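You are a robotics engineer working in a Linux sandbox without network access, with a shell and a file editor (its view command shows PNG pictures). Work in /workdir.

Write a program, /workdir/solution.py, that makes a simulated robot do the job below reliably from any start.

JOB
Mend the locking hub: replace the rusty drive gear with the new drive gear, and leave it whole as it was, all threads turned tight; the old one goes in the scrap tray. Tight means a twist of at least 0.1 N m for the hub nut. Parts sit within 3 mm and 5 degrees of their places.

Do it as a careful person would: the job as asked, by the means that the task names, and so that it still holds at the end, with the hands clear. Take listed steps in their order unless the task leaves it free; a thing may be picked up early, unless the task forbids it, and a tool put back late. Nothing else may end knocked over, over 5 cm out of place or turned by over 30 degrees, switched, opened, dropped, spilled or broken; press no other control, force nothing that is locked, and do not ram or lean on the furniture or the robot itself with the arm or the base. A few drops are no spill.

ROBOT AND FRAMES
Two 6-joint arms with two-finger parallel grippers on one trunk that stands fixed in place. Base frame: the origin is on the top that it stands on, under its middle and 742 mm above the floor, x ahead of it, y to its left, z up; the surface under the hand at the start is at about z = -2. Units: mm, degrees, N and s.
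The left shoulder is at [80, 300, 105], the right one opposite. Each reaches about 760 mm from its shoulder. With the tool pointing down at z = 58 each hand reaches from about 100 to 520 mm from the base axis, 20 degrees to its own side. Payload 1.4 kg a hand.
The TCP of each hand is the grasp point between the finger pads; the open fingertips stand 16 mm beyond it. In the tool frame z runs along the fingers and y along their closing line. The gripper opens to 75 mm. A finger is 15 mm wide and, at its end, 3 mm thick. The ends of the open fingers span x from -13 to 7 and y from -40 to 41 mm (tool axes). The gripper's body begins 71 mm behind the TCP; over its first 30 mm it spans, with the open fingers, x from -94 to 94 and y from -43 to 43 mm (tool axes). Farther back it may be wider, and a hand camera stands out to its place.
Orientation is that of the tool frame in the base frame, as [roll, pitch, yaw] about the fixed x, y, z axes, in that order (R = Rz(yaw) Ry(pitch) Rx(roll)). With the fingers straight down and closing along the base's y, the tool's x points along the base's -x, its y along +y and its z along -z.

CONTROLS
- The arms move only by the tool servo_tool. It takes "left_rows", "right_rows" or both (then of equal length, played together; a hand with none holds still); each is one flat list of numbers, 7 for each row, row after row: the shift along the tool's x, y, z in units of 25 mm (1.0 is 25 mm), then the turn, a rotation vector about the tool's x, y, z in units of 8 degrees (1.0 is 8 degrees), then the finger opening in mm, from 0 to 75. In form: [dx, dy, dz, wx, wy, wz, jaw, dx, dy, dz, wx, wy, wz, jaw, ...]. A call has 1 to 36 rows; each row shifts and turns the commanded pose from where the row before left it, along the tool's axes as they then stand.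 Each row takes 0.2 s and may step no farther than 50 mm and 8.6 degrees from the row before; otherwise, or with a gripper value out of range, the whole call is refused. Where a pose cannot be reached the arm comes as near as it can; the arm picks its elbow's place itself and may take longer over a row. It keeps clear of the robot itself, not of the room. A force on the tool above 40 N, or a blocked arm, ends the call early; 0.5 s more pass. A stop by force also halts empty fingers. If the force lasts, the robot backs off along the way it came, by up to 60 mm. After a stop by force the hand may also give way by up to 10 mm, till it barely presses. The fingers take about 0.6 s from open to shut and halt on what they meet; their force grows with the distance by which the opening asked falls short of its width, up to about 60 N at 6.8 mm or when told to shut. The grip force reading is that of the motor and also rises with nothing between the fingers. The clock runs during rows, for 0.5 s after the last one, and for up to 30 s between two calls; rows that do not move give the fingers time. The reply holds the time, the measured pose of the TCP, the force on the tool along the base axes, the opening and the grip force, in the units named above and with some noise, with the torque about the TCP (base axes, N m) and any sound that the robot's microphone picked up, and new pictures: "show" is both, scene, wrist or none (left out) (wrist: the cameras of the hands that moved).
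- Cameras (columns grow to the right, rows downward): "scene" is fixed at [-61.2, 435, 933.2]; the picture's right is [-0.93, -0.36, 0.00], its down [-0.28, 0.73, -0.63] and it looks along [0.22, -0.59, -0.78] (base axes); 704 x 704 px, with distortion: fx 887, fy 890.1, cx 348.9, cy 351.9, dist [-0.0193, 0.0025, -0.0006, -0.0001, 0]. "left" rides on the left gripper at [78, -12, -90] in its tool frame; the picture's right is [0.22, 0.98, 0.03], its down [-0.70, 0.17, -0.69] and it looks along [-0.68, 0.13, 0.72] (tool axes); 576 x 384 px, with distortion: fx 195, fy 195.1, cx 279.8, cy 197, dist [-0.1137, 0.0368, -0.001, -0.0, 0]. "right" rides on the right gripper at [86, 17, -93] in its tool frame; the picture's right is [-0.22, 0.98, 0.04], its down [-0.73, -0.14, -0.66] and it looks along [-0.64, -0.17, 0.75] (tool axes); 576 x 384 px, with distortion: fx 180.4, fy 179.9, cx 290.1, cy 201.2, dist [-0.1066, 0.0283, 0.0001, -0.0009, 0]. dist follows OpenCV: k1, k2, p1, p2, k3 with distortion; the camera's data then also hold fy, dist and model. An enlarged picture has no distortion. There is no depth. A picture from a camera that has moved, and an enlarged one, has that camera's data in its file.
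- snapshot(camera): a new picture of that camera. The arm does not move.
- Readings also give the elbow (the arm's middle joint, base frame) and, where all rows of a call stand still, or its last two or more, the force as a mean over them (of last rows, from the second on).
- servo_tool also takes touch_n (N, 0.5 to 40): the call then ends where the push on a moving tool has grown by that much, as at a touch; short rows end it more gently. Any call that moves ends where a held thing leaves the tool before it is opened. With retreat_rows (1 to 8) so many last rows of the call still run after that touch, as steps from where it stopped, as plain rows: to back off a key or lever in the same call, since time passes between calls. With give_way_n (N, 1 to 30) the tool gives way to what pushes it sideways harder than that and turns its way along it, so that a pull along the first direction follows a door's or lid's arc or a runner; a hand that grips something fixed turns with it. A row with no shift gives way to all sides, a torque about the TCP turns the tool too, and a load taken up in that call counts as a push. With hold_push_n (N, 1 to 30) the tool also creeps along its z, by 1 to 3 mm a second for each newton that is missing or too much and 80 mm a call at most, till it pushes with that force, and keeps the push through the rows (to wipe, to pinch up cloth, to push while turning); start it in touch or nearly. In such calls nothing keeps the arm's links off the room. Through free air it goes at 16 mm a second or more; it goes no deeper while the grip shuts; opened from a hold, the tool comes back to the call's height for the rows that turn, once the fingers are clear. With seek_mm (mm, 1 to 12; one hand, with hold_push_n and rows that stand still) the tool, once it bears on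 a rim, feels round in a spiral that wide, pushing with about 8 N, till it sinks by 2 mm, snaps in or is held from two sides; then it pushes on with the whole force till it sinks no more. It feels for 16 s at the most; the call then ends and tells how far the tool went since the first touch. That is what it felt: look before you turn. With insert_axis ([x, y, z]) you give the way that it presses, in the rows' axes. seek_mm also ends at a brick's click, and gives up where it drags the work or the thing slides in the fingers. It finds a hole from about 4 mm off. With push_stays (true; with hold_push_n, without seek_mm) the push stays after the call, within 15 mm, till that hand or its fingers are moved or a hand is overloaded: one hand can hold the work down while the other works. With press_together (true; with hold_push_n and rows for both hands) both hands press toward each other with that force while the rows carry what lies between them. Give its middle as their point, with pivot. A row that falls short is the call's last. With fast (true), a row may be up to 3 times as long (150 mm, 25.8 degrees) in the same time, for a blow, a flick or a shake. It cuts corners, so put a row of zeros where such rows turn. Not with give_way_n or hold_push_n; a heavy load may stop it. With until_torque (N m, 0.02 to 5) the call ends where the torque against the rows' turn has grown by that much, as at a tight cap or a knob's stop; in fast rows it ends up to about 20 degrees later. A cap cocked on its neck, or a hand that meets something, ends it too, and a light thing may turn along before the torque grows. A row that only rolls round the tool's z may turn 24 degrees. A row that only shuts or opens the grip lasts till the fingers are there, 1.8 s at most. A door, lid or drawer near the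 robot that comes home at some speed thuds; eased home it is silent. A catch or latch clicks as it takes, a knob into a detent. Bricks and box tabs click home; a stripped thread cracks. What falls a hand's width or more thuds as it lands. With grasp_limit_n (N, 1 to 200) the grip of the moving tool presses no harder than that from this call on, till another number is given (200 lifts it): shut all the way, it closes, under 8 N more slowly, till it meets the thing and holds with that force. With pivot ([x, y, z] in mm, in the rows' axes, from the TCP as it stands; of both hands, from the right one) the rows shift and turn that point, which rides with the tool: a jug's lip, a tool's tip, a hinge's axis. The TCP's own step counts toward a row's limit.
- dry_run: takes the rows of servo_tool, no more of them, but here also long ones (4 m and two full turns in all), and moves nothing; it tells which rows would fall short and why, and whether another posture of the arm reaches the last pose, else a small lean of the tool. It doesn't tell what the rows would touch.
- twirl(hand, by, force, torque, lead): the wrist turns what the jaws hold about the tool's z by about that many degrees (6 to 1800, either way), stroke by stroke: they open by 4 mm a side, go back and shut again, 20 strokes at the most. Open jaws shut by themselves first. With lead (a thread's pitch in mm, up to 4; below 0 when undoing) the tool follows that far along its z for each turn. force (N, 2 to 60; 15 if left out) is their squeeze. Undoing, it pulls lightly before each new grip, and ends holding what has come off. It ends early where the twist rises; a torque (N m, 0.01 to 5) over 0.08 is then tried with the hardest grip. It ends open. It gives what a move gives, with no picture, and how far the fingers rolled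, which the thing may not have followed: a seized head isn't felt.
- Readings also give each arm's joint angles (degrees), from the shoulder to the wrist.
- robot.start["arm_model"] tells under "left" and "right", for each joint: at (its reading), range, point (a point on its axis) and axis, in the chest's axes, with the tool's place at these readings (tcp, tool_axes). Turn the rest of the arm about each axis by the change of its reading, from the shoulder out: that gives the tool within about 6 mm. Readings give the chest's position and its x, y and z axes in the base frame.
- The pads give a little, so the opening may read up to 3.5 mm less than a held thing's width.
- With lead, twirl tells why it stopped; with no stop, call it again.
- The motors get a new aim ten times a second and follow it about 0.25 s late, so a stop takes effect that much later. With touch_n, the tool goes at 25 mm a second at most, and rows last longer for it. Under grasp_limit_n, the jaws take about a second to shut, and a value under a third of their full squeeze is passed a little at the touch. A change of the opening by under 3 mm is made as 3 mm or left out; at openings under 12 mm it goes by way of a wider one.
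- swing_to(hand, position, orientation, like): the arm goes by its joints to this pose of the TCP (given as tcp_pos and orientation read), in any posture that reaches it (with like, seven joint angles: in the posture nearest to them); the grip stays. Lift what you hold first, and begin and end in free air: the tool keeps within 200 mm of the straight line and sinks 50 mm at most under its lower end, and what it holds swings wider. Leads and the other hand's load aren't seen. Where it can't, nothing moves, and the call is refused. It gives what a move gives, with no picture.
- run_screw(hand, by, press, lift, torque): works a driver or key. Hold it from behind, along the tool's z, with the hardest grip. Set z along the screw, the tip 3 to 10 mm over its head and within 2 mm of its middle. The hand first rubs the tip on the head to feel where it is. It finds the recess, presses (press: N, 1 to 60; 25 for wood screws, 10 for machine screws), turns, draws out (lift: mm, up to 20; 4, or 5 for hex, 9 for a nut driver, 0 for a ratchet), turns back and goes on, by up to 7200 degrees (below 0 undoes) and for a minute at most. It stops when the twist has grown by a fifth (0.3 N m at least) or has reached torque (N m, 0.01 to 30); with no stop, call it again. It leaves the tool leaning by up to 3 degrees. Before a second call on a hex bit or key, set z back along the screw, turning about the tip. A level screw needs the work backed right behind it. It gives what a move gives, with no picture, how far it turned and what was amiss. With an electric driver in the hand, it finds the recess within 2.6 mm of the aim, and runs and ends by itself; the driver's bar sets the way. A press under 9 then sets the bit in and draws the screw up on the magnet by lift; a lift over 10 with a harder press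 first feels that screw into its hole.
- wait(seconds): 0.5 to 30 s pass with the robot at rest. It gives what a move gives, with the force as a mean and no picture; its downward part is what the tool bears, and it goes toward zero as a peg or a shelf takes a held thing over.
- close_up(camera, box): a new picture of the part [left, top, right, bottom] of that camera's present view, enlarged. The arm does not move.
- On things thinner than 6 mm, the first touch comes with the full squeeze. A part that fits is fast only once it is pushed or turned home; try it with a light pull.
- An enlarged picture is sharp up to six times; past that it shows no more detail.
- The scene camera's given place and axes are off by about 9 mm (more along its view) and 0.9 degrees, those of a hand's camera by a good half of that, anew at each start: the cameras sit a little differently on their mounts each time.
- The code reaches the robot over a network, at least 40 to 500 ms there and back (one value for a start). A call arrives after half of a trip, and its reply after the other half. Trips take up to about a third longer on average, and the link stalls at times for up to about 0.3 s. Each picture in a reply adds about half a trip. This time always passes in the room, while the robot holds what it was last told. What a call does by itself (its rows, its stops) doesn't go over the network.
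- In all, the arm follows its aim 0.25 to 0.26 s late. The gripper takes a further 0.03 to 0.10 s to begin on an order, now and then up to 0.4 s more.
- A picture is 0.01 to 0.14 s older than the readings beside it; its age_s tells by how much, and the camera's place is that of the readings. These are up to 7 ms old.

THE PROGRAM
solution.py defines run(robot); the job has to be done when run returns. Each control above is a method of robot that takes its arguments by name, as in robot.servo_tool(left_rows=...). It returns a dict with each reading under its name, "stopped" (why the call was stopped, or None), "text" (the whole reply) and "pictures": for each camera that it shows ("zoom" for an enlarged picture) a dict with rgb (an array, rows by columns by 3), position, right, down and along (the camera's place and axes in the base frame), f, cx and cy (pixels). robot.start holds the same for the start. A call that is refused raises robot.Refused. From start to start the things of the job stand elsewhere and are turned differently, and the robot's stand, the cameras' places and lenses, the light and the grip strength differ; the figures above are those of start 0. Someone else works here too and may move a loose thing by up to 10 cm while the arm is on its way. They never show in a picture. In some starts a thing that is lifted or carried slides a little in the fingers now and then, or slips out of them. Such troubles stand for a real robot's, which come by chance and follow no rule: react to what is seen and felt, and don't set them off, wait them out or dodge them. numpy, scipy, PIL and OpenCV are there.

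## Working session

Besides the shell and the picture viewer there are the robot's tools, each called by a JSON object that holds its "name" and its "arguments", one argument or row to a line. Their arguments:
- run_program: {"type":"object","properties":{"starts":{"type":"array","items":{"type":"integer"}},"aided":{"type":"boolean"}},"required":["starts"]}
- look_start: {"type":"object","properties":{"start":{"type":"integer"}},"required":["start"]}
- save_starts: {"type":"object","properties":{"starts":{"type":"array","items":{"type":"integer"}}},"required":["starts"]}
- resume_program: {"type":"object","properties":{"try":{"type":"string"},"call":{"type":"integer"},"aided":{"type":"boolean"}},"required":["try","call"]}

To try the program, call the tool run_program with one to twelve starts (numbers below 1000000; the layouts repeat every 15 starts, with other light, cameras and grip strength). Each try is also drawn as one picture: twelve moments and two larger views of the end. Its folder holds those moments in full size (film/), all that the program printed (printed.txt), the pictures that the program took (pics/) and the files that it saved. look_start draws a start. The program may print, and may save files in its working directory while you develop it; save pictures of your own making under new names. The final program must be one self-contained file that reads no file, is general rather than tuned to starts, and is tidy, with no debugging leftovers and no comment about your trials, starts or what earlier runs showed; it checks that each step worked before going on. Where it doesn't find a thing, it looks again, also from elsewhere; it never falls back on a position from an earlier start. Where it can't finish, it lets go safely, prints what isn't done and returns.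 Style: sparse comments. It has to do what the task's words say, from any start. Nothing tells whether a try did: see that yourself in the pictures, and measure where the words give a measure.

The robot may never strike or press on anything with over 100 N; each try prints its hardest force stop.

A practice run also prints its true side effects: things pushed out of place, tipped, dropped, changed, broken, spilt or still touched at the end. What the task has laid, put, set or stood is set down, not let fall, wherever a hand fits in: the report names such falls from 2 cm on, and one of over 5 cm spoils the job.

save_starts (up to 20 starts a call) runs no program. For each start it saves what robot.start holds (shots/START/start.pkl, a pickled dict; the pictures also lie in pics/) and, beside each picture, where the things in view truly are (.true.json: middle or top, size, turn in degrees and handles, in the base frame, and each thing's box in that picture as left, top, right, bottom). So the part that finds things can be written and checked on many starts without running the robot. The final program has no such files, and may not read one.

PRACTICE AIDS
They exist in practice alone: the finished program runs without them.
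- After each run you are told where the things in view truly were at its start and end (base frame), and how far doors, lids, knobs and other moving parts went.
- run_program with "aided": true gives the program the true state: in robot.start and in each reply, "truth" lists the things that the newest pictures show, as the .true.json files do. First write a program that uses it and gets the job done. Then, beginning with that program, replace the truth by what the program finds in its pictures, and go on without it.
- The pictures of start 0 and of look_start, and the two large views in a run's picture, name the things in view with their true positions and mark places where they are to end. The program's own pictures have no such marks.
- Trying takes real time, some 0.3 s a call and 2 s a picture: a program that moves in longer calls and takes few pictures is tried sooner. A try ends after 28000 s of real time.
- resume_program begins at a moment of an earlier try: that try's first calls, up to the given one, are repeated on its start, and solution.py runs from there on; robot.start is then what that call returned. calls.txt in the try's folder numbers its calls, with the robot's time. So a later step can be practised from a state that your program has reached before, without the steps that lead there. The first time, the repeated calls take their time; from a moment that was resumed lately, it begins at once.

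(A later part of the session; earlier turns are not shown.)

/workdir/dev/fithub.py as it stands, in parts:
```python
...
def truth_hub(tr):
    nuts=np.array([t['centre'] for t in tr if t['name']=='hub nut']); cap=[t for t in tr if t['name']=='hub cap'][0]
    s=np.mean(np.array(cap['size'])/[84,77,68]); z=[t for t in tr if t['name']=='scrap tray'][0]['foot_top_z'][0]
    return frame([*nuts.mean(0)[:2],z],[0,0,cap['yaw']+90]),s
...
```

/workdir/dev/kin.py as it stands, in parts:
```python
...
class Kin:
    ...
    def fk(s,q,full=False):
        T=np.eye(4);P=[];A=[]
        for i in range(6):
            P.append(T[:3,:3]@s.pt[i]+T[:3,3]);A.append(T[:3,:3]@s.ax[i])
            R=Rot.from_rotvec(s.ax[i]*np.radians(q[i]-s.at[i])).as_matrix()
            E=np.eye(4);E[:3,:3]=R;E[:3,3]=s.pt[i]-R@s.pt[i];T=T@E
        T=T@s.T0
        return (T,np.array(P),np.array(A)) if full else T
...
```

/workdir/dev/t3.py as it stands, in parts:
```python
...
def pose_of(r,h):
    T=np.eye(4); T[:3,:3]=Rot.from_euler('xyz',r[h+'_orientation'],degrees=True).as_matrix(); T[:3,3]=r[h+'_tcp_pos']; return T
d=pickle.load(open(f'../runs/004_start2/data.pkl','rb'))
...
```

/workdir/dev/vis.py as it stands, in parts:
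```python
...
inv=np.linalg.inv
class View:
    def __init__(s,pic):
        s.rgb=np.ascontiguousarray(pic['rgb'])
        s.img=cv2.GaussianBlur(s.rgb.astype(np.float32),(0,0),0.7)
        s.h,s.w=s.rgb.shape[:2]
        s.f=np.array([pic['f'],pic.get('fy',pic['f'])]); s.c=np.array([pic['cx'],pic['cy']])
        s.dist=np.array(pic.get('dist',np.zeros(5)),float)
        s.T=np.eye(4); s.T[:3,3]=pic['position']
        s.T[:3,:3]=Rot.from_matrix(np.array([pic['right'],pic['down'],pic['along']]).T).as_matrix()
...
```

View /workdir/dev/t.png

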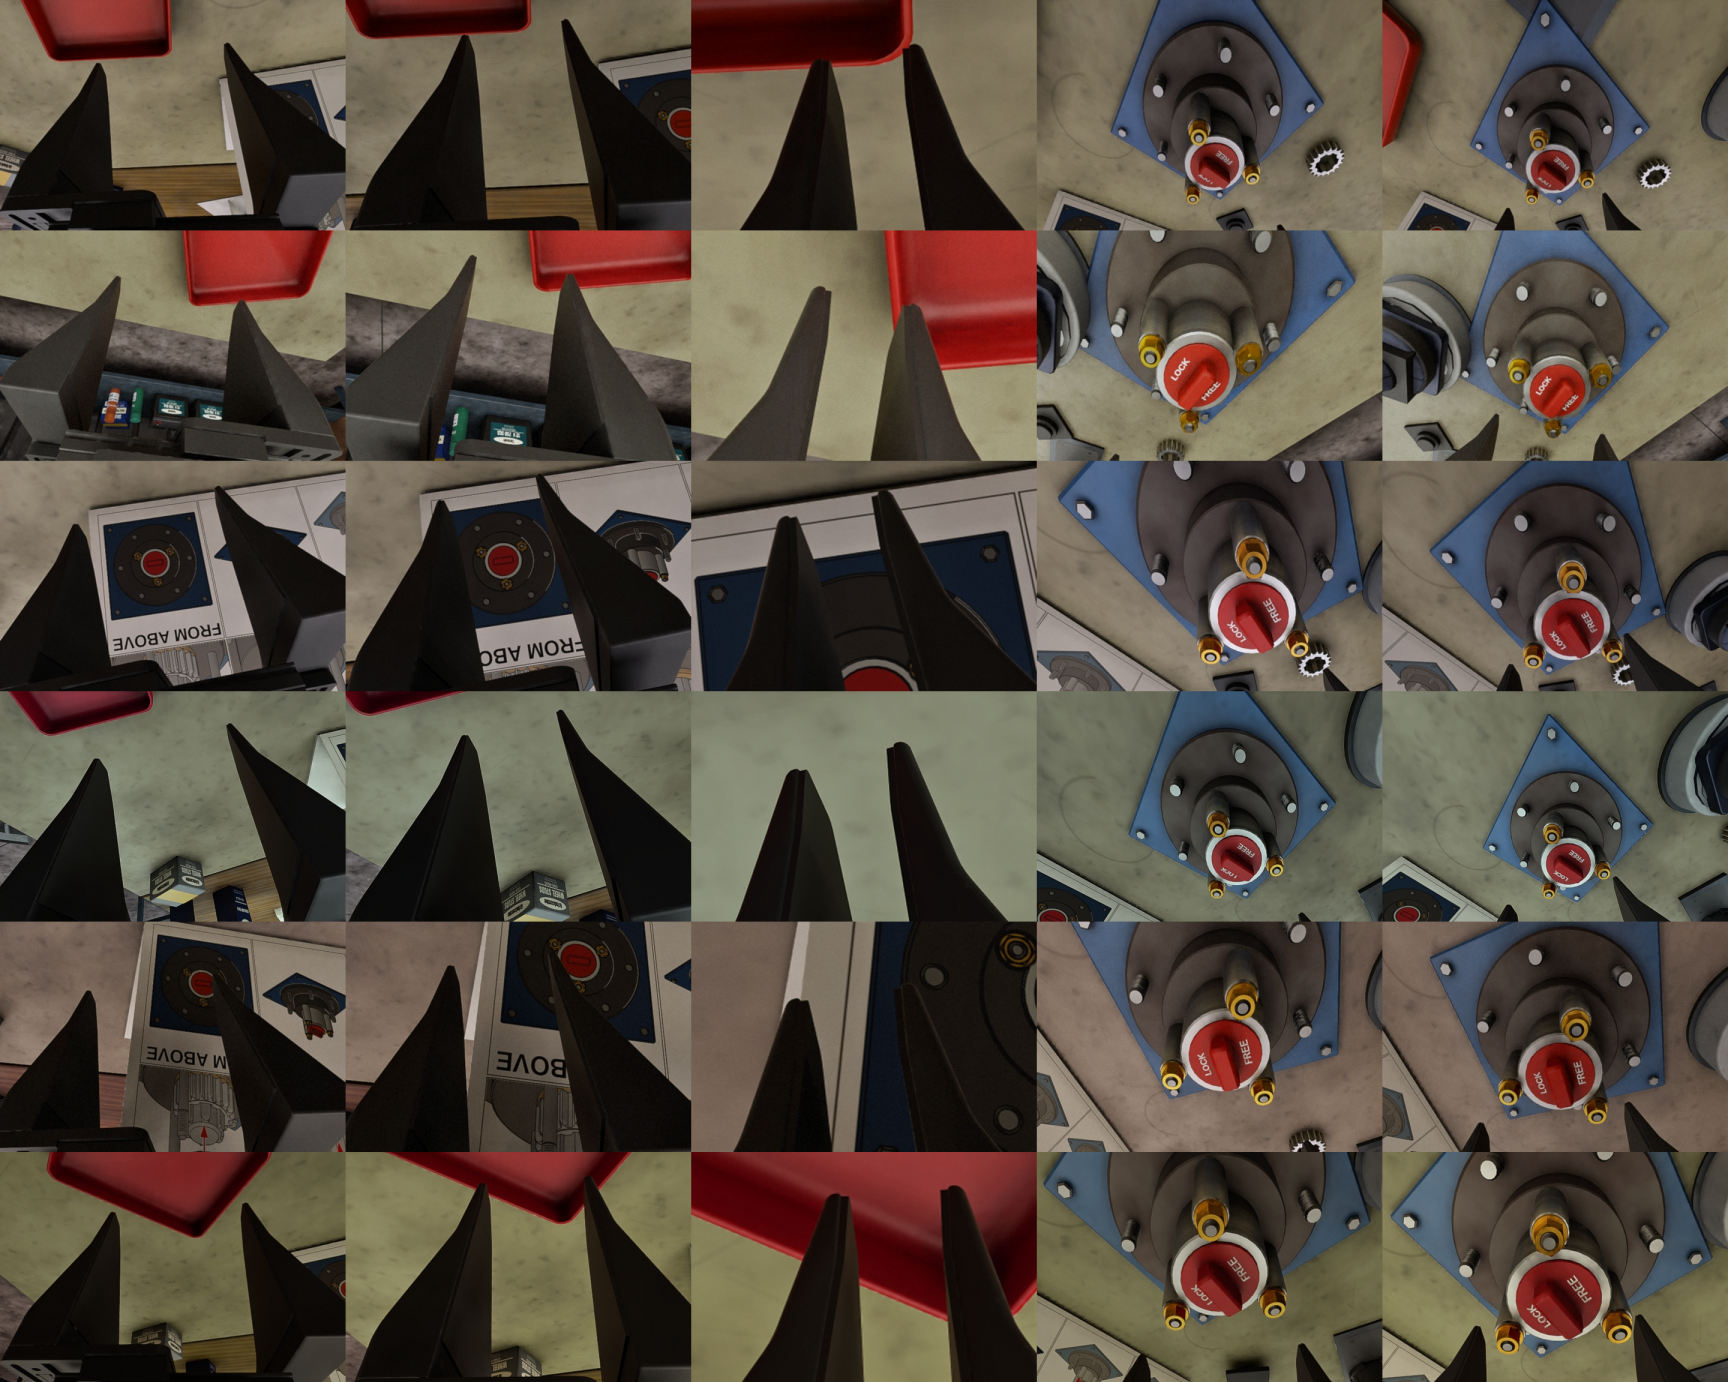

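```bash
cd /workdir/dev && mkdir -p src && cat > src/a_vision.py <<'E'
"""Mends the locking hub: swaps the rusty drive gear for the new one and closes the hub again.

The arms read their own pose only roughly, so all fine work is steered by edge models of the
hub, its parts and the fingers, which are fitted to enlarged pictures of the hand cameras.
Lengths are in mm and angles in degrees; poses are 4x4 matrices.
"""
import cv2
import numpy as np
from numpy.linalg import inv, norm
from scipy.optimize import least_squares
from scipy.spatial.transform import Rotation

RNG = np.random.default_rng(0)


# ---------------------------------------------------------------- geometry

def frame(p=(0, 0, 0), w=(0, 0, 0)):
    T = np.eye(4)
    T[:3, :3] = cv2.Rodrigues(np.radians(np.asarray(w, float)))[0]
    T[:3, 3] = p
    return T


def step(x):
    return frame(x[:3], x[3:6])


def gap(A, B):
    """Shift and turn that lead from pose A to pose B, in A's axes."""
    D = inv(A) @ B
    return np.r_[D[:3, 3], Rotation.from_matrix(D[:3, :3]).as_rotvec(degrees=True)]


def apply(T, P):
    return np.asarray(P, float) @ T[:3, :3].T + T[:3, 3]


def raised(T, dz):
    return frame((0, 0, dz)) @ T


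def spin(angle):
    return frame(w=(0, 0, angle))


def polar(r, angle):
    return r * np.array([np.cos(np.radians(angle)), np.sin(np.radians(angle))])


def bearing(v):
    return np.degrees(np.arctan2(v[1], v[0]))


def wrap(angle, period=360):
    return (angle + period / 2) % period - period / 2


def tilt(T):
    return np.degrees(np.arccos(np.clip(T[2, 2], -1, 1)))


# ---------------------------------------------------------------- pictures

ANY, BLUE, RED, GOLD, DARK, BRIGHT = range(6)


def tones(rgb):
    r, g, b = np.moveaxis(rgb, -1, 0)
    light = np.log(r + g + b + 40) / 3
    return np.stack([0 * r, (.7 * b + .3 * g - r) / (b + r + 20), (r - g) / (r + g + 20),
                     (.6 * g + .4 * r - b) / (.6 * g + .4 * r + b + 20), -light, light], -1)


class View:
    def __init__(self, pic):
        self.rgb = np.ascontiguousarray(pic["rgb"])
        self.img = cv2.GaussianBlur(self.rgb.astype(np.float32), (0, 0), 0.7)
        self.size = np.array(self.rgb.shape[1::-1])
        self.f = np.array([pic["f"], pic.get("fy", pic["f"])])
        self.c = np.array([pic["cx"], pic["cy"]])
        self.dist = np.array(pic.get("dist", np.zeros(5)), float)
        self.told = frame(pic["position"])
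        axes = np.array([pic["right"], pic["down"], pic["along"]]).T
        self.told[:3, :3] = Rotation.from_matrix(axes).as_matrix()
        self.open = np.ones(self.rgb.shape[:2], np.uint8)

    def project(self, P):
        z = np.maximum(P[..., 2], 1e-3)
        x, y = P[..., 0] / z, P[..., 1] / z
        k1, k2, p1, p2 = self.dist[:4]
        r2 = np.minimum(x * x + y * y, 9)
        g = 1 + k1 * r2 + k2 * r2 * r2 + 2 * p1 * np.clip(y, -3, 3) + 2 * p2 * np.clip(x, -3, 3)
        return np.stack([x * g + p2 * r2, y * g + p1 * r2], -1) * self.f + self.c

    def sample(self, uv, img=None):
        m = np.clip(uv, -1e4, 1e4).astype(np.float32)
        return cv2.remap(self.img if img is None else img, m[..., 0], m[..., 1],
                         cv2.INTER_LINEAR, borderMode=cv2.BORDER_REPLICATE)

    def shows(self, uv):
        inside = ((uv > 3) & (uv < self.size - 4)).all(-1)
        at = np.clip(uv, 0, self.size - 1).round().astype(int)
        return inside & (self.open[at[..., 1], at[..., 0]] > 0)

    def cover(self, P, margin=4):
        """Marks the hull of these points (camera frame) as hiding what lies behind it."""
        hull = cv2.convexHull(np.clip(self.project(P), -8000, 8000).astype(np.int32))
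        cv2.fillConvexPoly(self.open, hull, 0)
        cv2.polylines(self.open, [hull], True, 0, 2 * margin)

    def normals(self, T, E):
        P = apply(T, E[:, :3])
        uv = self.project(P)
        t = self.project(P + .05 * E[:, 3:6] @ T[:3, :3].T) - uv
        t /= norm(t, axis=1, keepdims=True) + 1e-12
        return uv, np.c_[t[:, 1], -t[:, 0]]

    def edges(self, uv, n, tone, reach):
        """For each half pixel of each search line: the nearest edge's offset and its worth."""
        o = np.arange(-reach - 2.5, reach + 2.6, .5)
        line = uv[:, None] + o[None, :, None] * n[:, None]
        t = np.c_[-n[:, 1], n[:, 0]][:, None]
        c = sum(self.sample(line + k * t) for k in (-1.3, 0, 1.3)) / 3
        g = norm(c[:, 6:-2] - c[:, 2:-6], axis=2)
        before, here, after = g[:, :-2], g[:, 1:-1], g[:, 2:]
        contrast = here / np.sqrt(c[:, 5:-5].mean(2) + 30)
        worth = contrast ** 2 / (contrast ** 2 + 1.5)
        hue = np.take_along_axis(tones(c), tone[:, None, None], 2)[..., 0]
        agrees = np.clip((hue[:, 10:] - hue[:, :-10]) / .1, 0, 1)
        worth *= np.where(tone[:, None] == ANY, 1, agrees) * ((here >= before) & (here > after))
        worth *= self.shows(line[:, 5:-5]) & (worth > .2)
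        place = o[5:-5] + np.clip(.25 * (before - after) / np.minimum(before - 2 * here + after, -1e-6), -.5, .5)
        k = np.arange(worth.shape[1])
        low = np.maximum.accumulate(np.where(worth > 0, k, -9999), 1)
        high = np.minimum.accumulate(np.where(worth > 0, k, 9999)[:, ::-1], 1)[:, ::-1]
        near = np.clip(np.where(k - low < high - k, low, high), 0, k[-1])
        return np.take_along_axis(place, near, 1), np.take_along_axis(worth, near, 1)


class Fit:
    """A fitted pose, the share of the model's edges that were found, and its information matrix."""

    def __init__(self, pose, share=0., info=np.zeros((6, 6)), count=0):
        self.pose, self.share, self.info, self.count = pose, share, info, count


def search_lines(shots, T, spread):
    lines = []
    for view, camera, model in shots:
        M = inv(camera) @ T
        E = model(inv(M)[:3, 3])
        uv, n = view.normals(M, E)
        seen = view.shows(uv)
        if seen.any():
            E, uv, n = E[seen], uv[seen], n[seen]
            J = np.stack([((view.project(apply(M @ step(d), E[:, :3])) - uv) * n).sum(1)
                          for d in 1e-3 * np.eye(6)], 1) * 1e3
            lines.append((view, E, uv, n, J))
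    if sum(len(line[1]) for line in lines) < 12:
        return None
    J = np.vstack([line[4] for line in lines])
    reach = int(np.clip(3 * np.percentile(norm(J @ spread, axis=1), 90), 5, 70))
    found = [view.edges(uv, n, E[:, 7].astype(int), reach) for view, E, uv, n, _ in lines]
    place, worth = (np.vstack(x) for x in zip(*found))
    return J, place, worth, np.concatenate([line[1][:, 6] for line in lines]), reach


def align(shots, guess, doubt, tries=60):
    """Fits an object's pose to shots (view, camera pose, edge model).

    doubt is how far the guess may be off along and about each of the object's axes. Many starting
    poses each settle on the edges nearest to them, and the one that explains most edges wins.
    """
    doubt = np.asarray(doubt, float)
    T = guess
    for width, count in ((1, tries), (.4, tries // 2), (.15, tries // 3), (0, 1)):
        lines = search_lines(shots, T, np.diag(doubt * width))
        if lines is None:
            return Fit(guess)
        J, place, worth, weight, reach = lines
        rows, JJ = np.arange(len(J)), (J[:, :, None] * J[:, None]).reshape(len(J), 36)
        home = gap(T, guess)
        scale = width * np.linspace(0, 1.3, max(count, 1))[:, None]
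        X = RNG.normal(size=(len(scale), 6)) * doubt * scale
        blur = np.maximum(1, width * np.median(norm(J * doubt, axis=1)) * RNG.uniform(.1, .8, scale.shape))
        for cooled in np.r_[np.linspace(0, 1, 8), 1, 1]:
            sigma = blur ** (1 - cooled) * .8 ** cooled
            at = X @ J.T
            k = np.clip(np.round(2 * (at + reach)).astype(int), 0, 4 * reach)
            target, value = place[rows, k], worth[rows, k] * weight
            w = value / (1 + ((target - at) / sigma) ** 2) ** 2 / sigma ** 2
            info = (w @ JJ).reshape(-1, 6, 6)
            X = np.linalg.solve(info + np.diag(doubt ** -2), ((w * target) @ J + home / doubt ** 2)[..., None])[..., 0]
        support = (value * np.exp(-.5 * ((target - X @ J.T) / .8) ** 2)).sum(1)
        best = np.argmax(support - .5 * (((X - home) / doubt) ** 2).sum(1))
        T = T @ step(X[best])
    return Fit(T, support[best] / weight.sum(), info[best], len(J))


# ---------------------------------------------------------------- edge models
# An edge sample is a point, its tangent, a weight and the tone on its inner (left) side.

def stroke(points, n):
    """n samples on each leg of a polyline."""
    V = np.asarray(points, float)
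    legs = np.diff(V, axis=0)
    P = V[:-1, None] + legs[:, None] * ((np.arange(n) + .5) / n)[:, None]
    return np.c_[P.reshape(-1, 3), np.repeat(legs / norm(legs, axis=1, keepdims=True), n, 0)]


def ring(r, z, n, c=(0, 0)):
    a = (np.arange(n) + .5) * 2 * np.pi / n
    return np.c_[c[0] + r * np.cos(a), c[1] + r * np.sin(a), 0 * a + z, -np.sin(a), np.cos(a), 0 * a]


def polygon(r, z, sides, n, c=(0, 0), phase=0):
    """A regular polygon whose sides lie r from its middle."""
    x, y = polar(r / np.cos(np.pi / sides), phase + (np.arange(sides + 1) - .5) * 360 / sides)
    return stroke(np.c_[c[0] + x, c[1] + y, 0 * x + z], n)


def outline(loop, profile, eye):
    """Level parts of the silhouette of a convex stack of loops, given from the bottom up as (r, z)."""
    E = [loop(r, z) for r, z in profile]
    out = np.c_[E[0][:, 4], -E[0][:, 3]]
    faces = [np.full(len(out), eye[2] < profile[0][1])]
    for i, e in enumerate(E):
        dr, dz = np.subtract(profile[i + 1], profile[i]) if i + 1 < len(E) else (-1, 0)
        d = eye - e[:, :3]
        faces.append((d[:, :2] * out).sum(1) * dz - d[:, 2] * dr > 0)
    return np.vstack([e[faces[i] != faces[i + 1]] for i, e in enumerate(E)])


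def flanks(r, z0, z1, n, eye, c=(0, 0)):
    """The two upright silhouette lines of a cylinder."""
    d = eye[:2] - c
    half = np.degrees(np.arccos(min(r / (norm(d) + 1e-9), 1)))
    a, b = c + polar(r, bearing(d) + half), c + polar(r, bearing(d) - half)
    return np.vstack([stroke([[*a, z0], [*a, z1]], n), stroke([[*b, z1], [*b, z0]], n)])


def mark(E, tone=ANY, weight=1.):
    return np.c_[E, np.full(len(E), weight), np.full(len(E), tone)]


def unhidden(parts, eye, posts):
    """Drops the samples that lie behind upright cylinders (x, y, r, z0, z1)."""
    E = np.vstack(parts)
    d = eye - E[:, :3]
    dz = np.where(abs(d[:, 2]) < 1e-6, 1e-6, d[:, 2])
    keep = np.ones(len(E), bool)
    for x, y, r, z0, z1 in posts:
        ta, tb = (z0 - E[:, 2]) / dz, (z1 - E[:, 2]) / dz
        t0, t1 = np.maximum(np.minimum(ta, tb), 0), np.minimum(np.maximum(ta, tb), 1)
        q = E[:, :2] - (x, y)
        t = np.clip(-(q * d[:, :2]).sum(1) / ((d[:, :2] ** 2).sum(1) + 1e-9), t0, t1)
        keep &= (t1 <= t0) | (norm(q + t[:, None] * d[:, :2], axis=1) >= r)
    return E[keep]


def scaled(model, s, **options):
    return lambda eye: model(eye / s, **options) * [s, s, s, 1, 1, 1, 1, 1]

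E
cat > dv.py <<'E'
import os,pickle,glob,json,sys,time
os.environ.setdefault('OMP_NUM_THREADS','1');os.environ.setdefault('OPENBLAS_NUM_THREADS','1')
for _f in sorted(glob.glob(os.path.dirname(os.path.abspath(__file__))+'/src/*.py')): exec(compile(open(_f).read(),_f,'exec'))
np.set_printoptions(precision=2,suppress=True,linewidth=170)
def pose_r(r,h):
    T=frame(r[h+'_tcp_pos']); T[:3,:3]=Rotation.from_euler('xyz',r[h+'_orientation'],degrees=True).as_matrix(); return T
def draw(v,uvs,k=1.5,crop=None,cols=((0,255,0),(255,0,255),(255,255,0)),gain=1,txt=None):
    im=cv2.resize(np.clip(v.rgb[...,::-1]*float(gain),0,255).astype(np.uint8),None,fx=k,fy=k,interpolation=cv2.INTER_CUBIC if k>=1 else cv2.INTER_AREA)
    for uv,col in zip(uvs,cols):
        for p in uv:
            if abs(p).max()<3000: cv2.circle(im,tuple(int(x) for x in np.round(((p+.5)*k-.5)*16)),16 if k>1 else 10,col,-1,cv2.LINE_AA,4)
    if crop is not None: im=np.ascontiguousarray(im[int(crop[1]*k):int(crop[3]*k),int(crop[0]*k):int(crop[2]*k)])
    if txt: cv2.putText(im,txt,(4,16),0,.5,(0,255,255),1,cv2.LINE_AA)
    return im
def uv_of(shot,T):
    v,c,m=shot; M=inv(c)@T; uv=v.normals(M,m(inv(M)[:3,3]))[0]; return uv[v.shows(uv)]
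def tile(ims,cols,out='t.png'):
    H=max(i.shape[0] for i in ims);W=max(i.shape[1] for i in ims); m=np.zeros((-(-len(ims)//cols)*H,cols*W,3),np.uint8)
    for k,i in enumerate(ims):
        r,c=divmod(k,cols); m[r*H:r*H+i.shape[0],c*W:c*W+i.shape[1]]=i
    cv2.imwrite('/workdir/dev/'+out,m)
def truth_hub(tr):
    nuts=np.array([t['centre'] for t in tr if t['name']=='hub nut']); cap=[t for t in tr if t['name']=='hub cap'][0]
    s=np.mean(np.array(cap['size'])/[84,77,68]); z=[t for t in tr if t['name']=='scrap tray'][0]['foot_top_z'][0]
    return frame([*nuts.mean(0)[:2],z],[0,0,cap['yaw']+90]),s
def bundle(groups,G,names,prior=.5,rounds=5,sig=(2,1.5,1,.7,.6),verbose=True):
    """groups: list of dict(shots=[(view,cam,modelfn(G,eye))],T,guess,doubt). Shape derivative by nearest-sample matching."""
    from scipy.spatial import cKDTree
    for it in range(rounds):
        sg=sig[min(it,len(sig)-1)]; data=[]
        for g in groups:
            Js=[];Jg=[];off=[];val=[]
            for v,c,m in g['shots']:
                M=inv(c)@g['T']; eye=inv(M)[:3,3]; E0=m(G,eye); uv,n=v.normals(M,E0); ok=v.shows(uv)
                if ok.sum()<2: continue
                E=E0[ok];uv=uv[ok];n=n[ok]
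                pl,wo=v.edges(uv,n,E[:,7].astype(int),10); off.append(pl[:,20]); val.append(wo[:,20]*E[:,6])
                Js.append(np.stack([((v.project(apply(M@step(d),E[:,:3]))-uv)*n).sum(1) for d in 1e-3*np.eye(6)],1)*1e3)
                cols=[]
                for k in names:
                    E1=m({**G,k:G[k]+1e-4},eye)
                    P=E1[ok,:3] if len(E1)==len(E0) else E1[cKDTree(E1[:,:3]).query(E[:,:3])[1],:3]
                    dd=((v.project(apply(M,P))-uv)*n).sum(1)*1e4; cols.append(np.where(abs(dd)<100,dd,0))
                Jg.append(np.stack(cols,1))
            data.append([np.concatenate(a) for a in(Js,Jg,off,val)])
        y=np.zeros(len(names)); xs=[np.zeros(6) for g in groups]
        for inner in range(25):
            A=np.eye(len(names))/prior**2; b=np.zeros(len(names)); keep=[]
            for g,(J,Jg,off,val),x in zip(groups,data,xs):
                w=val/(1+((off-J@x-Jg@y)/sg)**2)**2/sg**2; D=np.array(g['doubt'],float)**-2
                Pm=inv(J.T*w@J+np.diag(D)); C=Jg.T*w@J; r=J.T*w@off+D*gap(g['T'],g['guess'])
                A+=Jg.T*w@Jg-C@Pm@C.T; b+=Jg.T*w@off-C@Pm@r; keep.append((Pm,C,r))
            y=np.linalg.solve(A,b); xs=[Pm@(r-C.T@y) for Pm,C,r in keep]
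        for k,d in zip(names,y): G[k]=float(G[k]+d)
        sh=[]
        for g,x,(J,Jg,off,val) in zip(groups,xs,data):
            g['T']=g['T']@step(x); sh.append(np.mean(np.exp(-.5*((off-J@x-Jg@y)/.8)**2)*(val>0)))
        if verbose: print('round',it,'share',np.round(np.mean(sh),3),'max step',np.round(abs(y).max(),2))
    print({k:round(G[k],2) for k in names}); return np.sqrt(np.diag(inv(A)))
E
cat > fitfing.py <<'E'
from dv import *
pts=dict(i0=(6,0,15.5),i1=(-6,0,15.5),i2=(-18,0.2,2),i3=(-30,.5,-14),i4=(-40,.8,-32),f1=(8,.8,-35),o0=(6,2.5,15),o1=(6.5,6,-8),o2=(7,13,-28),o3=(8,21,-52),t=(6,1.2,16))
G={k+a:float(x) for k,p in pts.items() for a,x in zip('xyz',p)}
def fing(G,eye,jaw):
    p=lambda *ks:np.array([[G[k+'x'],G[k+'y']+jaw/2,G[k+'z']] for k in ks]); out=[]
    for s in(1,-1):
        inner=p('i0','i1','i2','i3','i4') if s*eye[1]<jaw/2 else p('i0','f1')
        tip=p('t','t')+[[0,.8,0],[0,-.8,0]]
        E=np.vstack([stroke(p('o3','o2','o1','o0'),10),stroke(tip,4),stroke(inner,8)])
        out.append(E*[1,s,1,s,1,s])
    return mark(np.vstack(out),DARK)
groups=[]
for st in (0,1,4,8,14,18):
    d=pickle.load(open(f'../runs/005_start{st}/data.pkl','rb'))
    for h in('left','right'):
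        shots=[]
        for p in d['pics']:
            if p['h']==h and p['tag'][:3] in('fin','tip'):
                v=View(p['pic']); X=inv(pose_r(p['r'],h))@v.told; jaw=p['r'][h+'_opening']
                shots.append((v,X,lambda G,eye,j=jaw:fing(G,eye,j))); print(jaw,end=' ')
        groups.append(dict(shots=shots,T=np.eye(4),guess=np.eye(4),doubt=[3,3,3,.5,.5,.5]))
def realign():
    for g in groups:
        sh=[(v,c,lambda e,m=m:m(G,e)) for v,c,m in g['shots']]
        f=align([sh[i] for i in(0,1,3)],np.eye(4),g['doubt']); g['T']=f.pose; print(gap(np.eye(4),f.pose),round(f.share,2))
realign(); bundle(groups,G,list(G),prior=1,rounds=6,sig=(6,5,4,3,2,1.5))
realign(); print(bundle(groups,G,list(G),prior=1,rounds=6,sig=(2,1.5,1,.8)))
for g in groups: print(gap(np.eye(4),g['T']))
pickle.dump((G,[g['T'] for g in groups]),open('fing.pkl','wb'))
tile([draw(v,[uv_of((v,c,lambda e:m(G,e)),g['T'])],1) for g in(groups[1],groups[6]) for v,c,m in (g['shots'][0],g['shots'][3],g['shots'][4])],3)
E
time python3 fitfing.py | tail -34
```

```text
round 5 share 0.754 max step 0.53
{'i0x': 8.74, 'i0y': -0.04, 'i0z': 14.92, 'i1x': -4.73, 'i1y': 0.01, 'i1z': 15.3, 'i2x': -16.91, 'i2y': -0.01, 'i2z': 1.63, 'i3x': -30.85, 'i3y': 0.96, 'i3z': -13.65, 'i4x': -44.58, 'i4y': 1.88, 'i4z': -28.96, 'f1x': 4.85, 'f1y': 1.83, 'f1z': -34.94, 'o0x': 6.0, 'o0y': 2.97, 'o0z': 15.08, 'o1x': 6.06, 'o1y': 7.72, 'o1z': -11.83, 'o2x': 6.24, 'o2y': 14.05, 'o2z': -27.3, 'o3x': 5.97, 'o3y': 24.14, 'o3z': -50.93, 'tx': 5.69, 'ty': 1.2, 'tz': 15.74}
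[-6.46  2.53 -2.48  0.07  0.27  0.24] 0.92
[-2.18  1.12  4.98  0.07  0.12  0.23] 0.88
[-4.96 -0.94  5.36  0.24  0.26  0.82] 0.75
[ 1.17  0.78  2.52 -0.04 -0.05 -0.06] 0.42
[ 5.52 -1.12 -7.62 -0.08 -0.65 -0.39] 0.73
[ 6.16 -1.33 -2.28  0.37 -0.64 -0.2 ] 0.7
[-6.08  0.84  3.45 -0.37  0.12  0.11] 0.9
[ 4.91  1.3  -7.79  0.06 -0.29 -0.38] 0.86
[ 2.24  4.52 -4.23  0.34 -0.35 -0.31] 0.9
[-2.66 -1.31 -0.89 -0.13  0.24  0.14] 0.64
[-3.05 -0.15  5.29  0.61  0.77  0.66] 0.91
[-2.76  3.98  5.58  0.29 -0.04  0.22] 0.84
round 0 share 0.749 max step 0.56
round 1 share 0.747 max step 0.62
round 2 share 0.743 max step 0.51
round 3 share 0.74 max step 0.34
round 4 share 0.739 max step 0.4
round 5 share 0.739 max step 0.33
{'i0x': 10.71, 'i0y': -0.04, 'i0z': 14.97, 'i1x': -5.18, 'i1y': 0.02, 'i1z': 15.46, 'i2x': -17.41, 'i2y': 0.03, 'i2z': 1.93, 'i3x': -31.19, 'i3y': 0.96, 'i3z': -13.34, 'i4x': -44.97, 'i4y': 1.88, 'i4z': -28.61, 'f1x': 2.35, 'f1y': 1.79, 'f1z': -34.66, 'o0x': 5.6, 'o0y': 2.96, 'o0z': 15.08, 'o1x': 5.58, 'o1y': 7.72, 'o1z': -11.63, 'o2x': 5.7, 'o2y': 13.99, 'o2z': -26.87, 'o3x': 5.56, 'o3y': 24.17, 'o3z': -50.92, 'tx': 6.13, 'ty': 1.2, 'tz': 14.69}
[0.62 0.03 0.4  0.33 0.02 0.39 0.42 0.02 0.48 0.72 0.06 0.78 0.73 0.07 0.79 0.58 0.06 0.99 0.32 0.19 0.98 0.31 0.02 0.38 0.31 0.4  0.91 0.33 0.42 0.92 0.48 1.   0.61]
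[-6.01  2.58 -2.48  0.02  0.42  0.24]
[-1.71  1.19  4.81  0.03  0.14  0.3 ]
[-4.61 -0.84  5.5   0.18  0.35  0.84]
[ 1.62  0.76  2.31 -0.23 -0.25 -0.22]
[ 6.05 -1.12 -7.72 -0.06 -0.5  -0.3 ]
[ 6.64 -1.35 -2.55  0.41 -0.68 -0.22]
[-5.66  0.91  3.54 -0.41  0.25  0.13]
[ 5.32  1.28 -7.83  0.04 -0.29 -0.39]
[ 2.59  4.57 -4.22  0.35 -0.42 -0.28]
[-2.1  -1.24 -1.09 -0.18  0.36  0.19]
[-2.63 -0.11  5.22  0.58  0.82  0.66]
[-2.3   4.    5.42  0.25 -0.06  0.2 ]
real	0m8.861s
user	0m8.124s
sys	0m0.263s
```

View /workdir/dev/t.png

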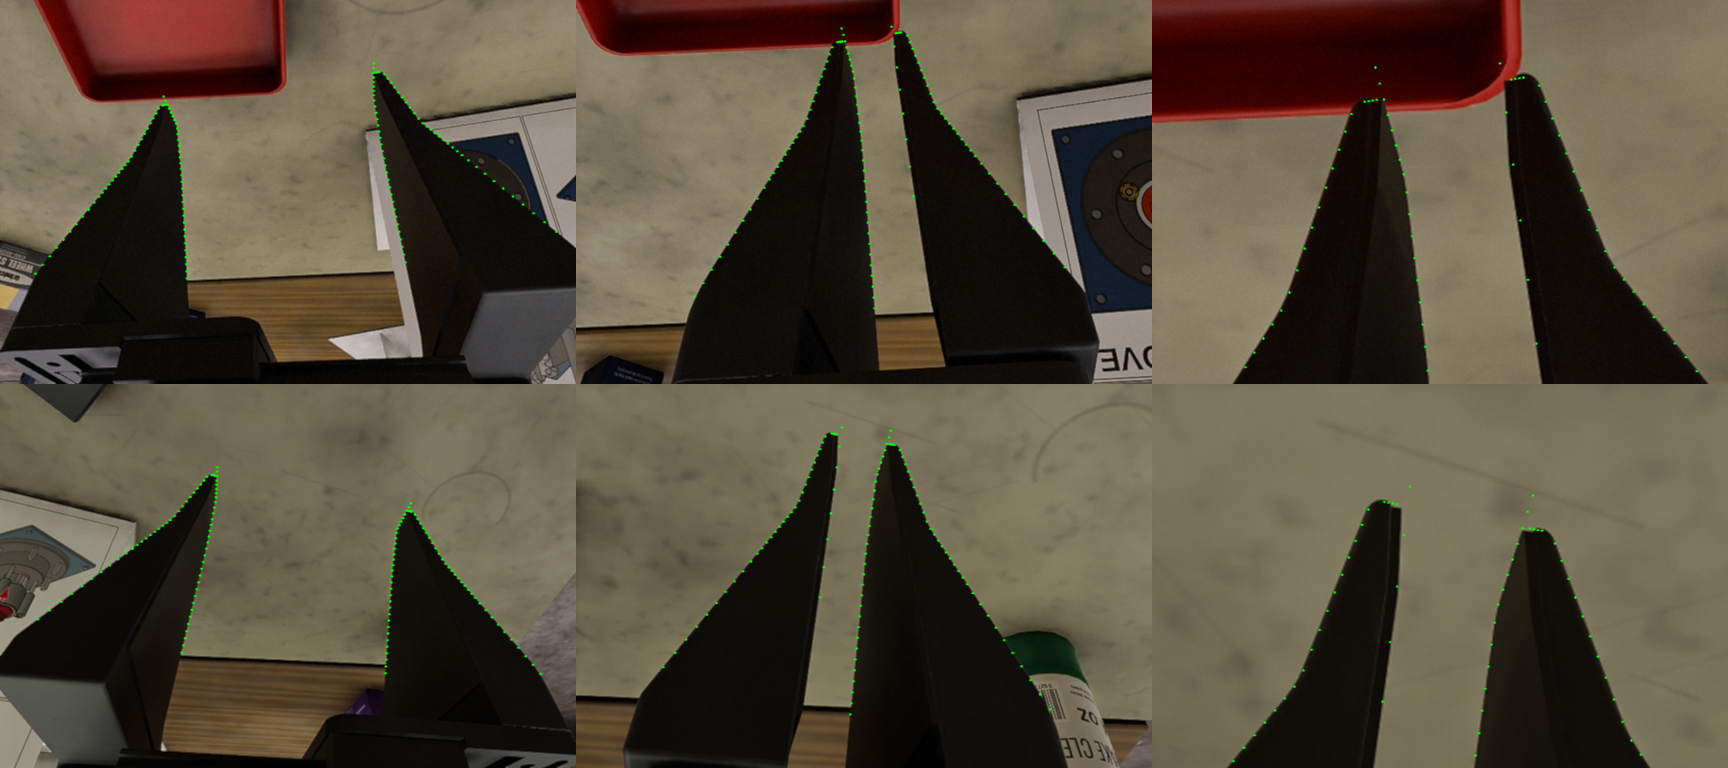

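```bash
cd /workdir/dev && python3 - <<'E'
s=open('fitfing.py').read()
s=s.replace(s[s.index('pts=dict'):s.index('\nG=')],"pts=dict(i0=(5.6,0,15.3),i1=(-5.2,0,15.4),i2=(-17.4,0,1.9),i3=(-31.2,1,-13.3),i4=(-45,1.9,-28.6),f0=(5.6,0,-2),f1=(5.6,1.8,-35),o0=(5.6,3,15),o1=(5.6,7.7,-11.6),o2=(5.7,14,-26.9),o3=(5.6,24.2,-50.9),t=(5.6,1.7,15.5))")
s=s.replace("p('i0','f1')","p('i0','f0','f1')").replace("[[0,.8,0],[0,-.8,0]]","[[0,.6,0],[0,-.6,0]]")
s=s.replace("realign(); bundle(groups,G,list(G),prior=1,rounds=6,sig=(6,5,4,3,2,1.5))\n","names=[k for k in G if k not in('i0x','i0z','o0z','o3z','o2z','f1z','i4z','i3z','ty','f0x','f1x','o1x')]\n").replace("list(G),prior","names,prior")
open('fitfing.py','w').write(s)
E
python3 fitfing.py | tail -16
```

```text
round 4 share 0.796 max step 0.17
round 5 share 0.796 max step 0.09
{'i0y': -0.01, 'i1x': -5.17, 'i1y': 0.02, 'i1z': 15.38, 'i2x': -17.32, 'i2y': 0.03, 'i2z': 1.93, 'i3x': -31.12, 'i3y': 0.96, 'i4x': -44.87, 'i4y': 1.88, 'f0y': -0.03, 'f0z': 1.96, 'f1y': 2.28, 'o0x': 5.62, 'o0y': 3.01, 'o1y': 7.77, 'o1z': -11.73, 'o2x': 5.75, 'o2y': 14.0, 'o3x': 5.55, 'o3y': 24.2, 'tx': 6.38, 'tz': 14.66}
[0.02 0.13 0.02 0.13 0.33 0.02 0.36 0.24 0.04 0.33 0.06 0.02 0.35 0.03 0.09 0.02 0.02 0.11 0.07 0.05 0.12 0.07 0.33 0.47]
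[-6.11  2.59 -2.41  0.02  0.38  0.23]
[-1.73  1.14  4.92 -0.01  0.19  0.18]
[-4.53 -0.9   5.24  0.2   0.32  0.8 ]
[ 1.54  0.72  2.42 -0.31 -0.38 -0.31]
[ 5.98 -1.11 -7.66 -0.06 -0.48 -0.29]
[ 6.63 -1.4  -2.47  0.43 -0.57 -0.27]
[-5.72  0.89  3.52 -0.41  0.21  0.07]
[ 5.24  1.29 -7.9   0.02 -0.4  -0.4 ]
[ 2.51  4.62 -4.04  0.35 -0.35 -0.22]
[-2.13 -1.22 -1.1  -0.2   0.37  0.2 ]
[-2.74 -0.09  5.29  0.59  0.77  0.69]
[-2.36  4.06  5.67  0.22  0.13  0.31]
```

```bash
cd /workdir/dev && cat > fithub2.py <<'E'
from dv import *
G=dict(pl=95,plz=6,dr=82,dz=18,br=48,bz=53,boltr=115.8,boltz=12,bolts=3.9,wr=68,wz=46.5,ws=4.65,tz=117.5,ts=2.65,R=37,dial=24,dialz=104.2)
def hub(g,eye,dial=False):
    parts=[mark(outline(lambda r,z:polygon(r,z,4,25),[(g['pl']-1.5,g['plz']-6),(g['pl'],g['plz']-4.5),(g['pl'],g['plz']-1.5),(g['pl']-1.5,g['plz'])],eye),BLUE),
      mark(outline(lambda r,z:ring(r,z,80),[(g['dr']-1.5,g['plz']),(g['dr'],g['plz']+1.5),(g['dr'],g['dz']-1.5),(g['dr']-1.5,g['dz'])],eye)*[1,1,1,-1,-1,-1],BLUE),
      mark(ring(g['br'],g['bz'],40),ANY,.5)]
    parts+=[mark(polygon(g['bolts'],g['boltz'],6,1,polar(g['boltr'],a)),BRIGHT) for a in range(45,360,90)]
    parts+=[mark(ring(g['ws'],g['wz'],14,polar(g['wr'],a)),BRIGHT) for a in range(30,360,60)]
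    parts+=[mark(ring(g['ts'],g['tz'],16,polar(g['R'],a)),BRIGHT) for a in range(0,360,120)]
    if dial: parts.append(mark(ring(24,104.2,40),RED,.5))
    posts=[(0,0,80,8,16),(0,0,47,18,52.5)]+[(*polar(68,a),6.5,18,44) for a in range(30,360,60)]
    posts+=[(0,0,32,55,103)]+[(0,y,7.5,106,124) for y in(-12,0,12)]+[(*polar(37,a),11,55,114) for a in range(0,360,120)]
    return unhidden(parts,eye,posts)
groups=[]
for st in (0,1,4,8,14,18):
    d=pickle.load(open(f'../runs/005_start{st}/data.pkl','rb')); H,s=truth_hub(d['start']['truth']); P={p['tag']:p for p in d['pics']}
    for i in range(10):
        vs=[View(P[k+str(i)]['pic']) for k in('hub','top')]
        T=inv(vs[0].told)@H; T[:3,3]/=s; t=time.time()
        f0=align([(vs[0],np.eye(4),lambda e:hub(G,e,True))],T,[15,15,10,3,3,3],200)
        f=align([(v,np.eye(4),lambda e:hub(G,e)) for v in vs],f0.pose,[1,1,1,.5,.5,.5])
        print(st,i,round(f0.share,2),round(f.share,2),gap(f0.pose,f.pose),round(time.time()-t,2)) if i==0 or f.share<.6 else 0
        groups.append(dict(shots=[(v,np.eye(4),hub) for v in vs],T=f.pose,guess=f.pose,doubt=[5,5,5,3,3,3],st=st,r=P['hub'+str(i)]['r'],h=P['hub0']['h']))
print(bundle(groups,G,[k for k in G if k not in('R','dz','dial','dialz')],prior=1,rounds=4,sig=(1,.7,.6)))
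pickle.dump([(g['st'],g['h'],g['r'],g['shots'][0][0].told,g['T']) for g in groups],open('hub2.pkl','wb'))
E
time python3 fithub2.py
```

```text
0 0 0.85 0.84 [-0.04  0.05  0.14 -0.01  0.02  0.02] 0.12
1 0 0.75 0.74 [-0.01 -0.01  0.01 -0.02 -0.02  0.  ] 0.12
4 0 0.84 0.83 [-0.02  0.01  0.01 -0.02  0.    0.  ] 0.11
8 0 0.88 0.87 [ 0.01  0.05  0.07 -0.    0.    0.01] 0.14
14 0 0.86 0.85 [-0.03  0.05 -0.05  0.    0.01  0.01] 0.12
18 0 0.83 0.83 [-0.04  0.02 -0.03 -0.03  0.01 -0.  ] 0.11
round 0 share 0.9 max step 0.57
round 1 share 0.9 max step 0.02
round 2 share 0.9 max step 0.01
round 3 share 0.899 max step 0.0
{'pl': 94.94, 'plz': 5.86, 'dr': 81.87, 'br': 47.97, 'bz': 52.44, 'boltr': 115.91, 'boltz': 11.67, 'bolts': 4.0, 'wr': 67.98, 'wz': 46.24, 'ws': 4.71, 'tz': 117.25, 'ts': 2.71}
[0.03 0.04 0.03 0.01 0.08 0.04 0.05 0.01 0.02 0.04 0.   0.07 0.  ]
real	0m25.164s
user	0m24.301s
sys	0m0.481s
```

```bash
cd /workdir/dev && cat > fitkin.py <<'E'
from dv import *
from kin import Kin,J
D=pickle.load(open('hub2.pkl','rb')); _,FT=pickle.load(open('fing.pkl','rb'))
for n,st in enumerate((0,1,4,8,14,18)):
    d=pickle.load(open(f'../runs/005_start{st}/data.pkl','rb')); H,s0=truth_hub(d['start']['truth'])
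    obs=[o for o in D if o[0]==st]; h=obs[0][1]; K=Kin(d['start'],h); F=FT[2*n+(h=='right')]
    pre=[]; qp=None
    for _,_,r,told,T in obs:
        q=np.array(r[h+'_joint angles'])[J]; M=pose_r(r,h); Tf,P,A=K.fk(q,True); X=inv(F)@inv(M)@told
        pre.append((q,M,P,A,X,T,np.zeros(6) if qp is None else np.sign(q-qp))); qp=q
    def res(x,mode,raw=False):
        Hh=frame(x[:3])@H@spin(x[3]); s=s0+x[4]/100; out=[]
        for q,M,P,A,X,T,sg in pre:
            W=M.copy(); dq=x[5:11].copy(); dq[0]-=x[17]*sg[0]; dq[5]-=x[18]*sg[5]
            for i in range(5,-1,-1):
                E=frame(w=A[i]*dq[i]); E[:3,3]=P[i]-E[:3,:3]@P[i]; W=E@W
            Ts=T.copy(); Ts[:3,3]*=s
            out.append(gap(W@step(x[11:17]),Hh@inv(Ts)@inv(X)))
        out=np.array(out)
        if raw: return out
        return np.r_[(out/[.3,.3,.3,.1,.1,.1]).ravel(),x[:4]/[.5,.5,.5,.5] if mode[0] else x[:4]/[15,15,10,3],x[4]/5,x[5:11]/2,x[11:17]/(np.array([3,.2,.2,.05,1,.05]) if mode[1] else .01),x[17:19]/.5]
    for mode in((1,0),(1,1),(0,0)):
        o=least_squares(res,np.zeros(19),args=(mode,)); x=o.x; r=res(x,mode,True)
        print(st,mode,'hub',x[:5],'dq',x[5:11],'mnt',x[[11,15]],'bl',x[17:],'rms',r.std(0))
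    if st==0: print(r)
E
python3 fitkin.py
```

```text
0 (1, 0) hub [1.12 0.7  0.42 1.09 1.19] dq [ 1.54 -0.86  0.22 -0.58  1.48  3.73] mnt [-0.  0.] bl [0.08 0.07] rms [0.34 0.31 0.37 0.07 0.06 0.05]
0 (1, 1) hub [1.07 0.64 0.48 1.1  0.89] dq [ 1.56 -0.94  0.46 -0.78  1.51  3.74] mnt [-0.32  0.04] bl [0.08 0.07] rms [0.36 0.3  0.36 0.07 0.05 0.05]
0 (0, 0) hub [6.76 0.88 5.19 0.1  0.4 ] dq [ 0.2   0.18 -1.14 -0.28  1.47  3.39] mnt [-0.  0.] bl [0.09 0.07] rms [0.18 0.2  0.16 0.06 0.06 0.04]
[[ 0.11 -0.14 -0.04  0.03  0.08 -0.05]
 [-0.18  0.5  -0.15  0.01 -0.06 -0.09]
 [ 0.19 -0.07  0.07 -0.02  0.08  0.05]
 [-0.26 -0.05  0.36 -0.14  0.04 -0.05]
 [ 0.18  0.14  0.15 -0.    0.11  0.  ]
 [ 0.    0.05  0.02  0.01 -0.01  0.01]
 [-0.14  0.01 -0.17 -0.1  -0.1   0.02]
 [ 0.25  0.12 -0.16 -0.12  0.03  0.03]
 [-0.27 -0.21 -0.15 -0.08 -0.02  0.04]
 [ 0.05 -0.23  0.05  0.02  0.03  0.04]]
1 (1, 0) hub [ 0.58 -0.22  0.4  -2.01  0.28] dq [ 3.44  0.18  0.47 -2.67  2.59 -2.01] mnt [ 0.   -0.01] bl [0.13 0.02] rms [0.31 0.35 0.58 0.14 0.09 0.1 ]
1 (1, 1) hub [ 0.58 -0.29  0.33 -1.89  1.1 ] dq [ 3.49  0.41 -0.24 -2.04  2.62 -1.84] mnt [ 0.7  -0.22] bl [0.14 0.02] rms [0.27 0.35 0.6  0.11 0.06 0.1 ]
1 (0, 0) hub [11.4   2.78  5.84  0.18  0.22] dq [ 1.04  0.52 -1.11 -1.44  2.58 -2.23] mnt [-0.   -0.01] bl [0.14 0.02] rms [0.19 0.33 0.57 0.13 0.09 0.1 ]
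4 (1, 0) hub [-0.75 -0.67  1.12 -1.25 -0.55] dq [-0.52  0.24  0.64  0.11  0.43 -4.68] mnt [ 0.   -0.01] bl [0.16 0.01] rms [0.7  0.23 0.17 0.09 0.12 0.02]
4 (1, 1) hub [-0.52 -0.16  0.65 -1.31  2.55] dq [-0.46  0.75 -1.38  1.73  0.5  -4.55] mnt [ 2.58 -0.17] bl [0.16 0.01] rms [0.46 0.2  0.35 0.05 0.08 0.02]
4 (0, 0) hub [-3.8  -1.68 11.33 -0.7  -0.3 ] dq [ 0.15  0.17 -1.81  2.62  0.43 -4.56] mnt [-0.   -0.01] bl [0.15 0.01] rms [0.16 0.14 0.14 0.09 0.12 0.02]
8 (1, 0) hub [-0.34 -0.24  0.42 -0.99  0.59] dq [-0.35  0.8   0.28  0.85  0.86 -0.11] mnt [-0.   -0.01] bl [0.15 0.04] rms [0.49 0.25 0.55 0.14 0.11 0.05]
8 (1, 1) hub [-0.31 -0.28  0.43 -0.76  0.47] dq [-0.36  0.93  0.24  0.92  0.88 -0.34] mnt [-0.11 -0.25] bl [0.15 0.04] rms [0.49 0.24 0.56 0.09 0.09 0.05]
8 (0, 0) hub [-3.56 -1.55  8.39 -0.74  1.03] dq [ 0.1   0.52 -1.51  2.91  0.85  0.1 ] mnt [-0.   -0.01] bl [0.16 0.04] rms [0.2  0.22 0.56 0.15 0.11 0.05]
14 (1, 0) hub [-0.19 -0.59  0.48  0.19 -0.2 ] dq [ 1.19  0.59  0.47 -0.64  2.3  -1.53] mnt [ 0. -0.] bl [0.17 0.03] rms [0.4  0.21 0.37 0.1  0.1  0.04]
14 (1, 1) hub [-0.13 -0.42  0.28  0.13  1.34] dq [ 1.24  0.77 -0.6   0.25  2.36 -1.41] mnt [ 1.41 -0.01] bl [0.17 0.03] rms [0.3  0.21 0.43 0.08 0.07 0.04]
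14 (0, 0) hub [ 1.56 -4.11  6.49 -0.54  0.13] dq [ 0.47  0.24 -0.78  0.95  2.3  -1.52] mnt [-0. -0.] bl [0.16 0.03] rms [0.18 0.18 0.34 0.1  0.1  0.04]
18 (1, 0) hub [ 0.07  0.41  0.61 -0.39  0.58] dq [-0.73  0.25  0.78  0.44 -0.74  0.09] mnt [ 0. -0.] bl [0.13 0.02] rms [0.51 0.22 0.34 0.08 0.09 0.05]
18 (1, 1) hub [ 0.08  0.42  0.59 -0.37  0.82] dq [-0.71  0.31  0.6   0.61 -0.69  0.09] mnt [ 0.2  -0.08] bl [0.13 0.02] rms [0.5  0.22 0.37 0.06 0.07 0.05]
18 (0, 0) hub [-2.31  1.07 10.24  0.04  0.76] dq [-0.24  0.56 -1.9   2.8  -0.74  0.15] mnt [-0. -0.] bl [0.14 0.02] rms [0.18 0.23 0.31 0.08 0.09 0.05]
```

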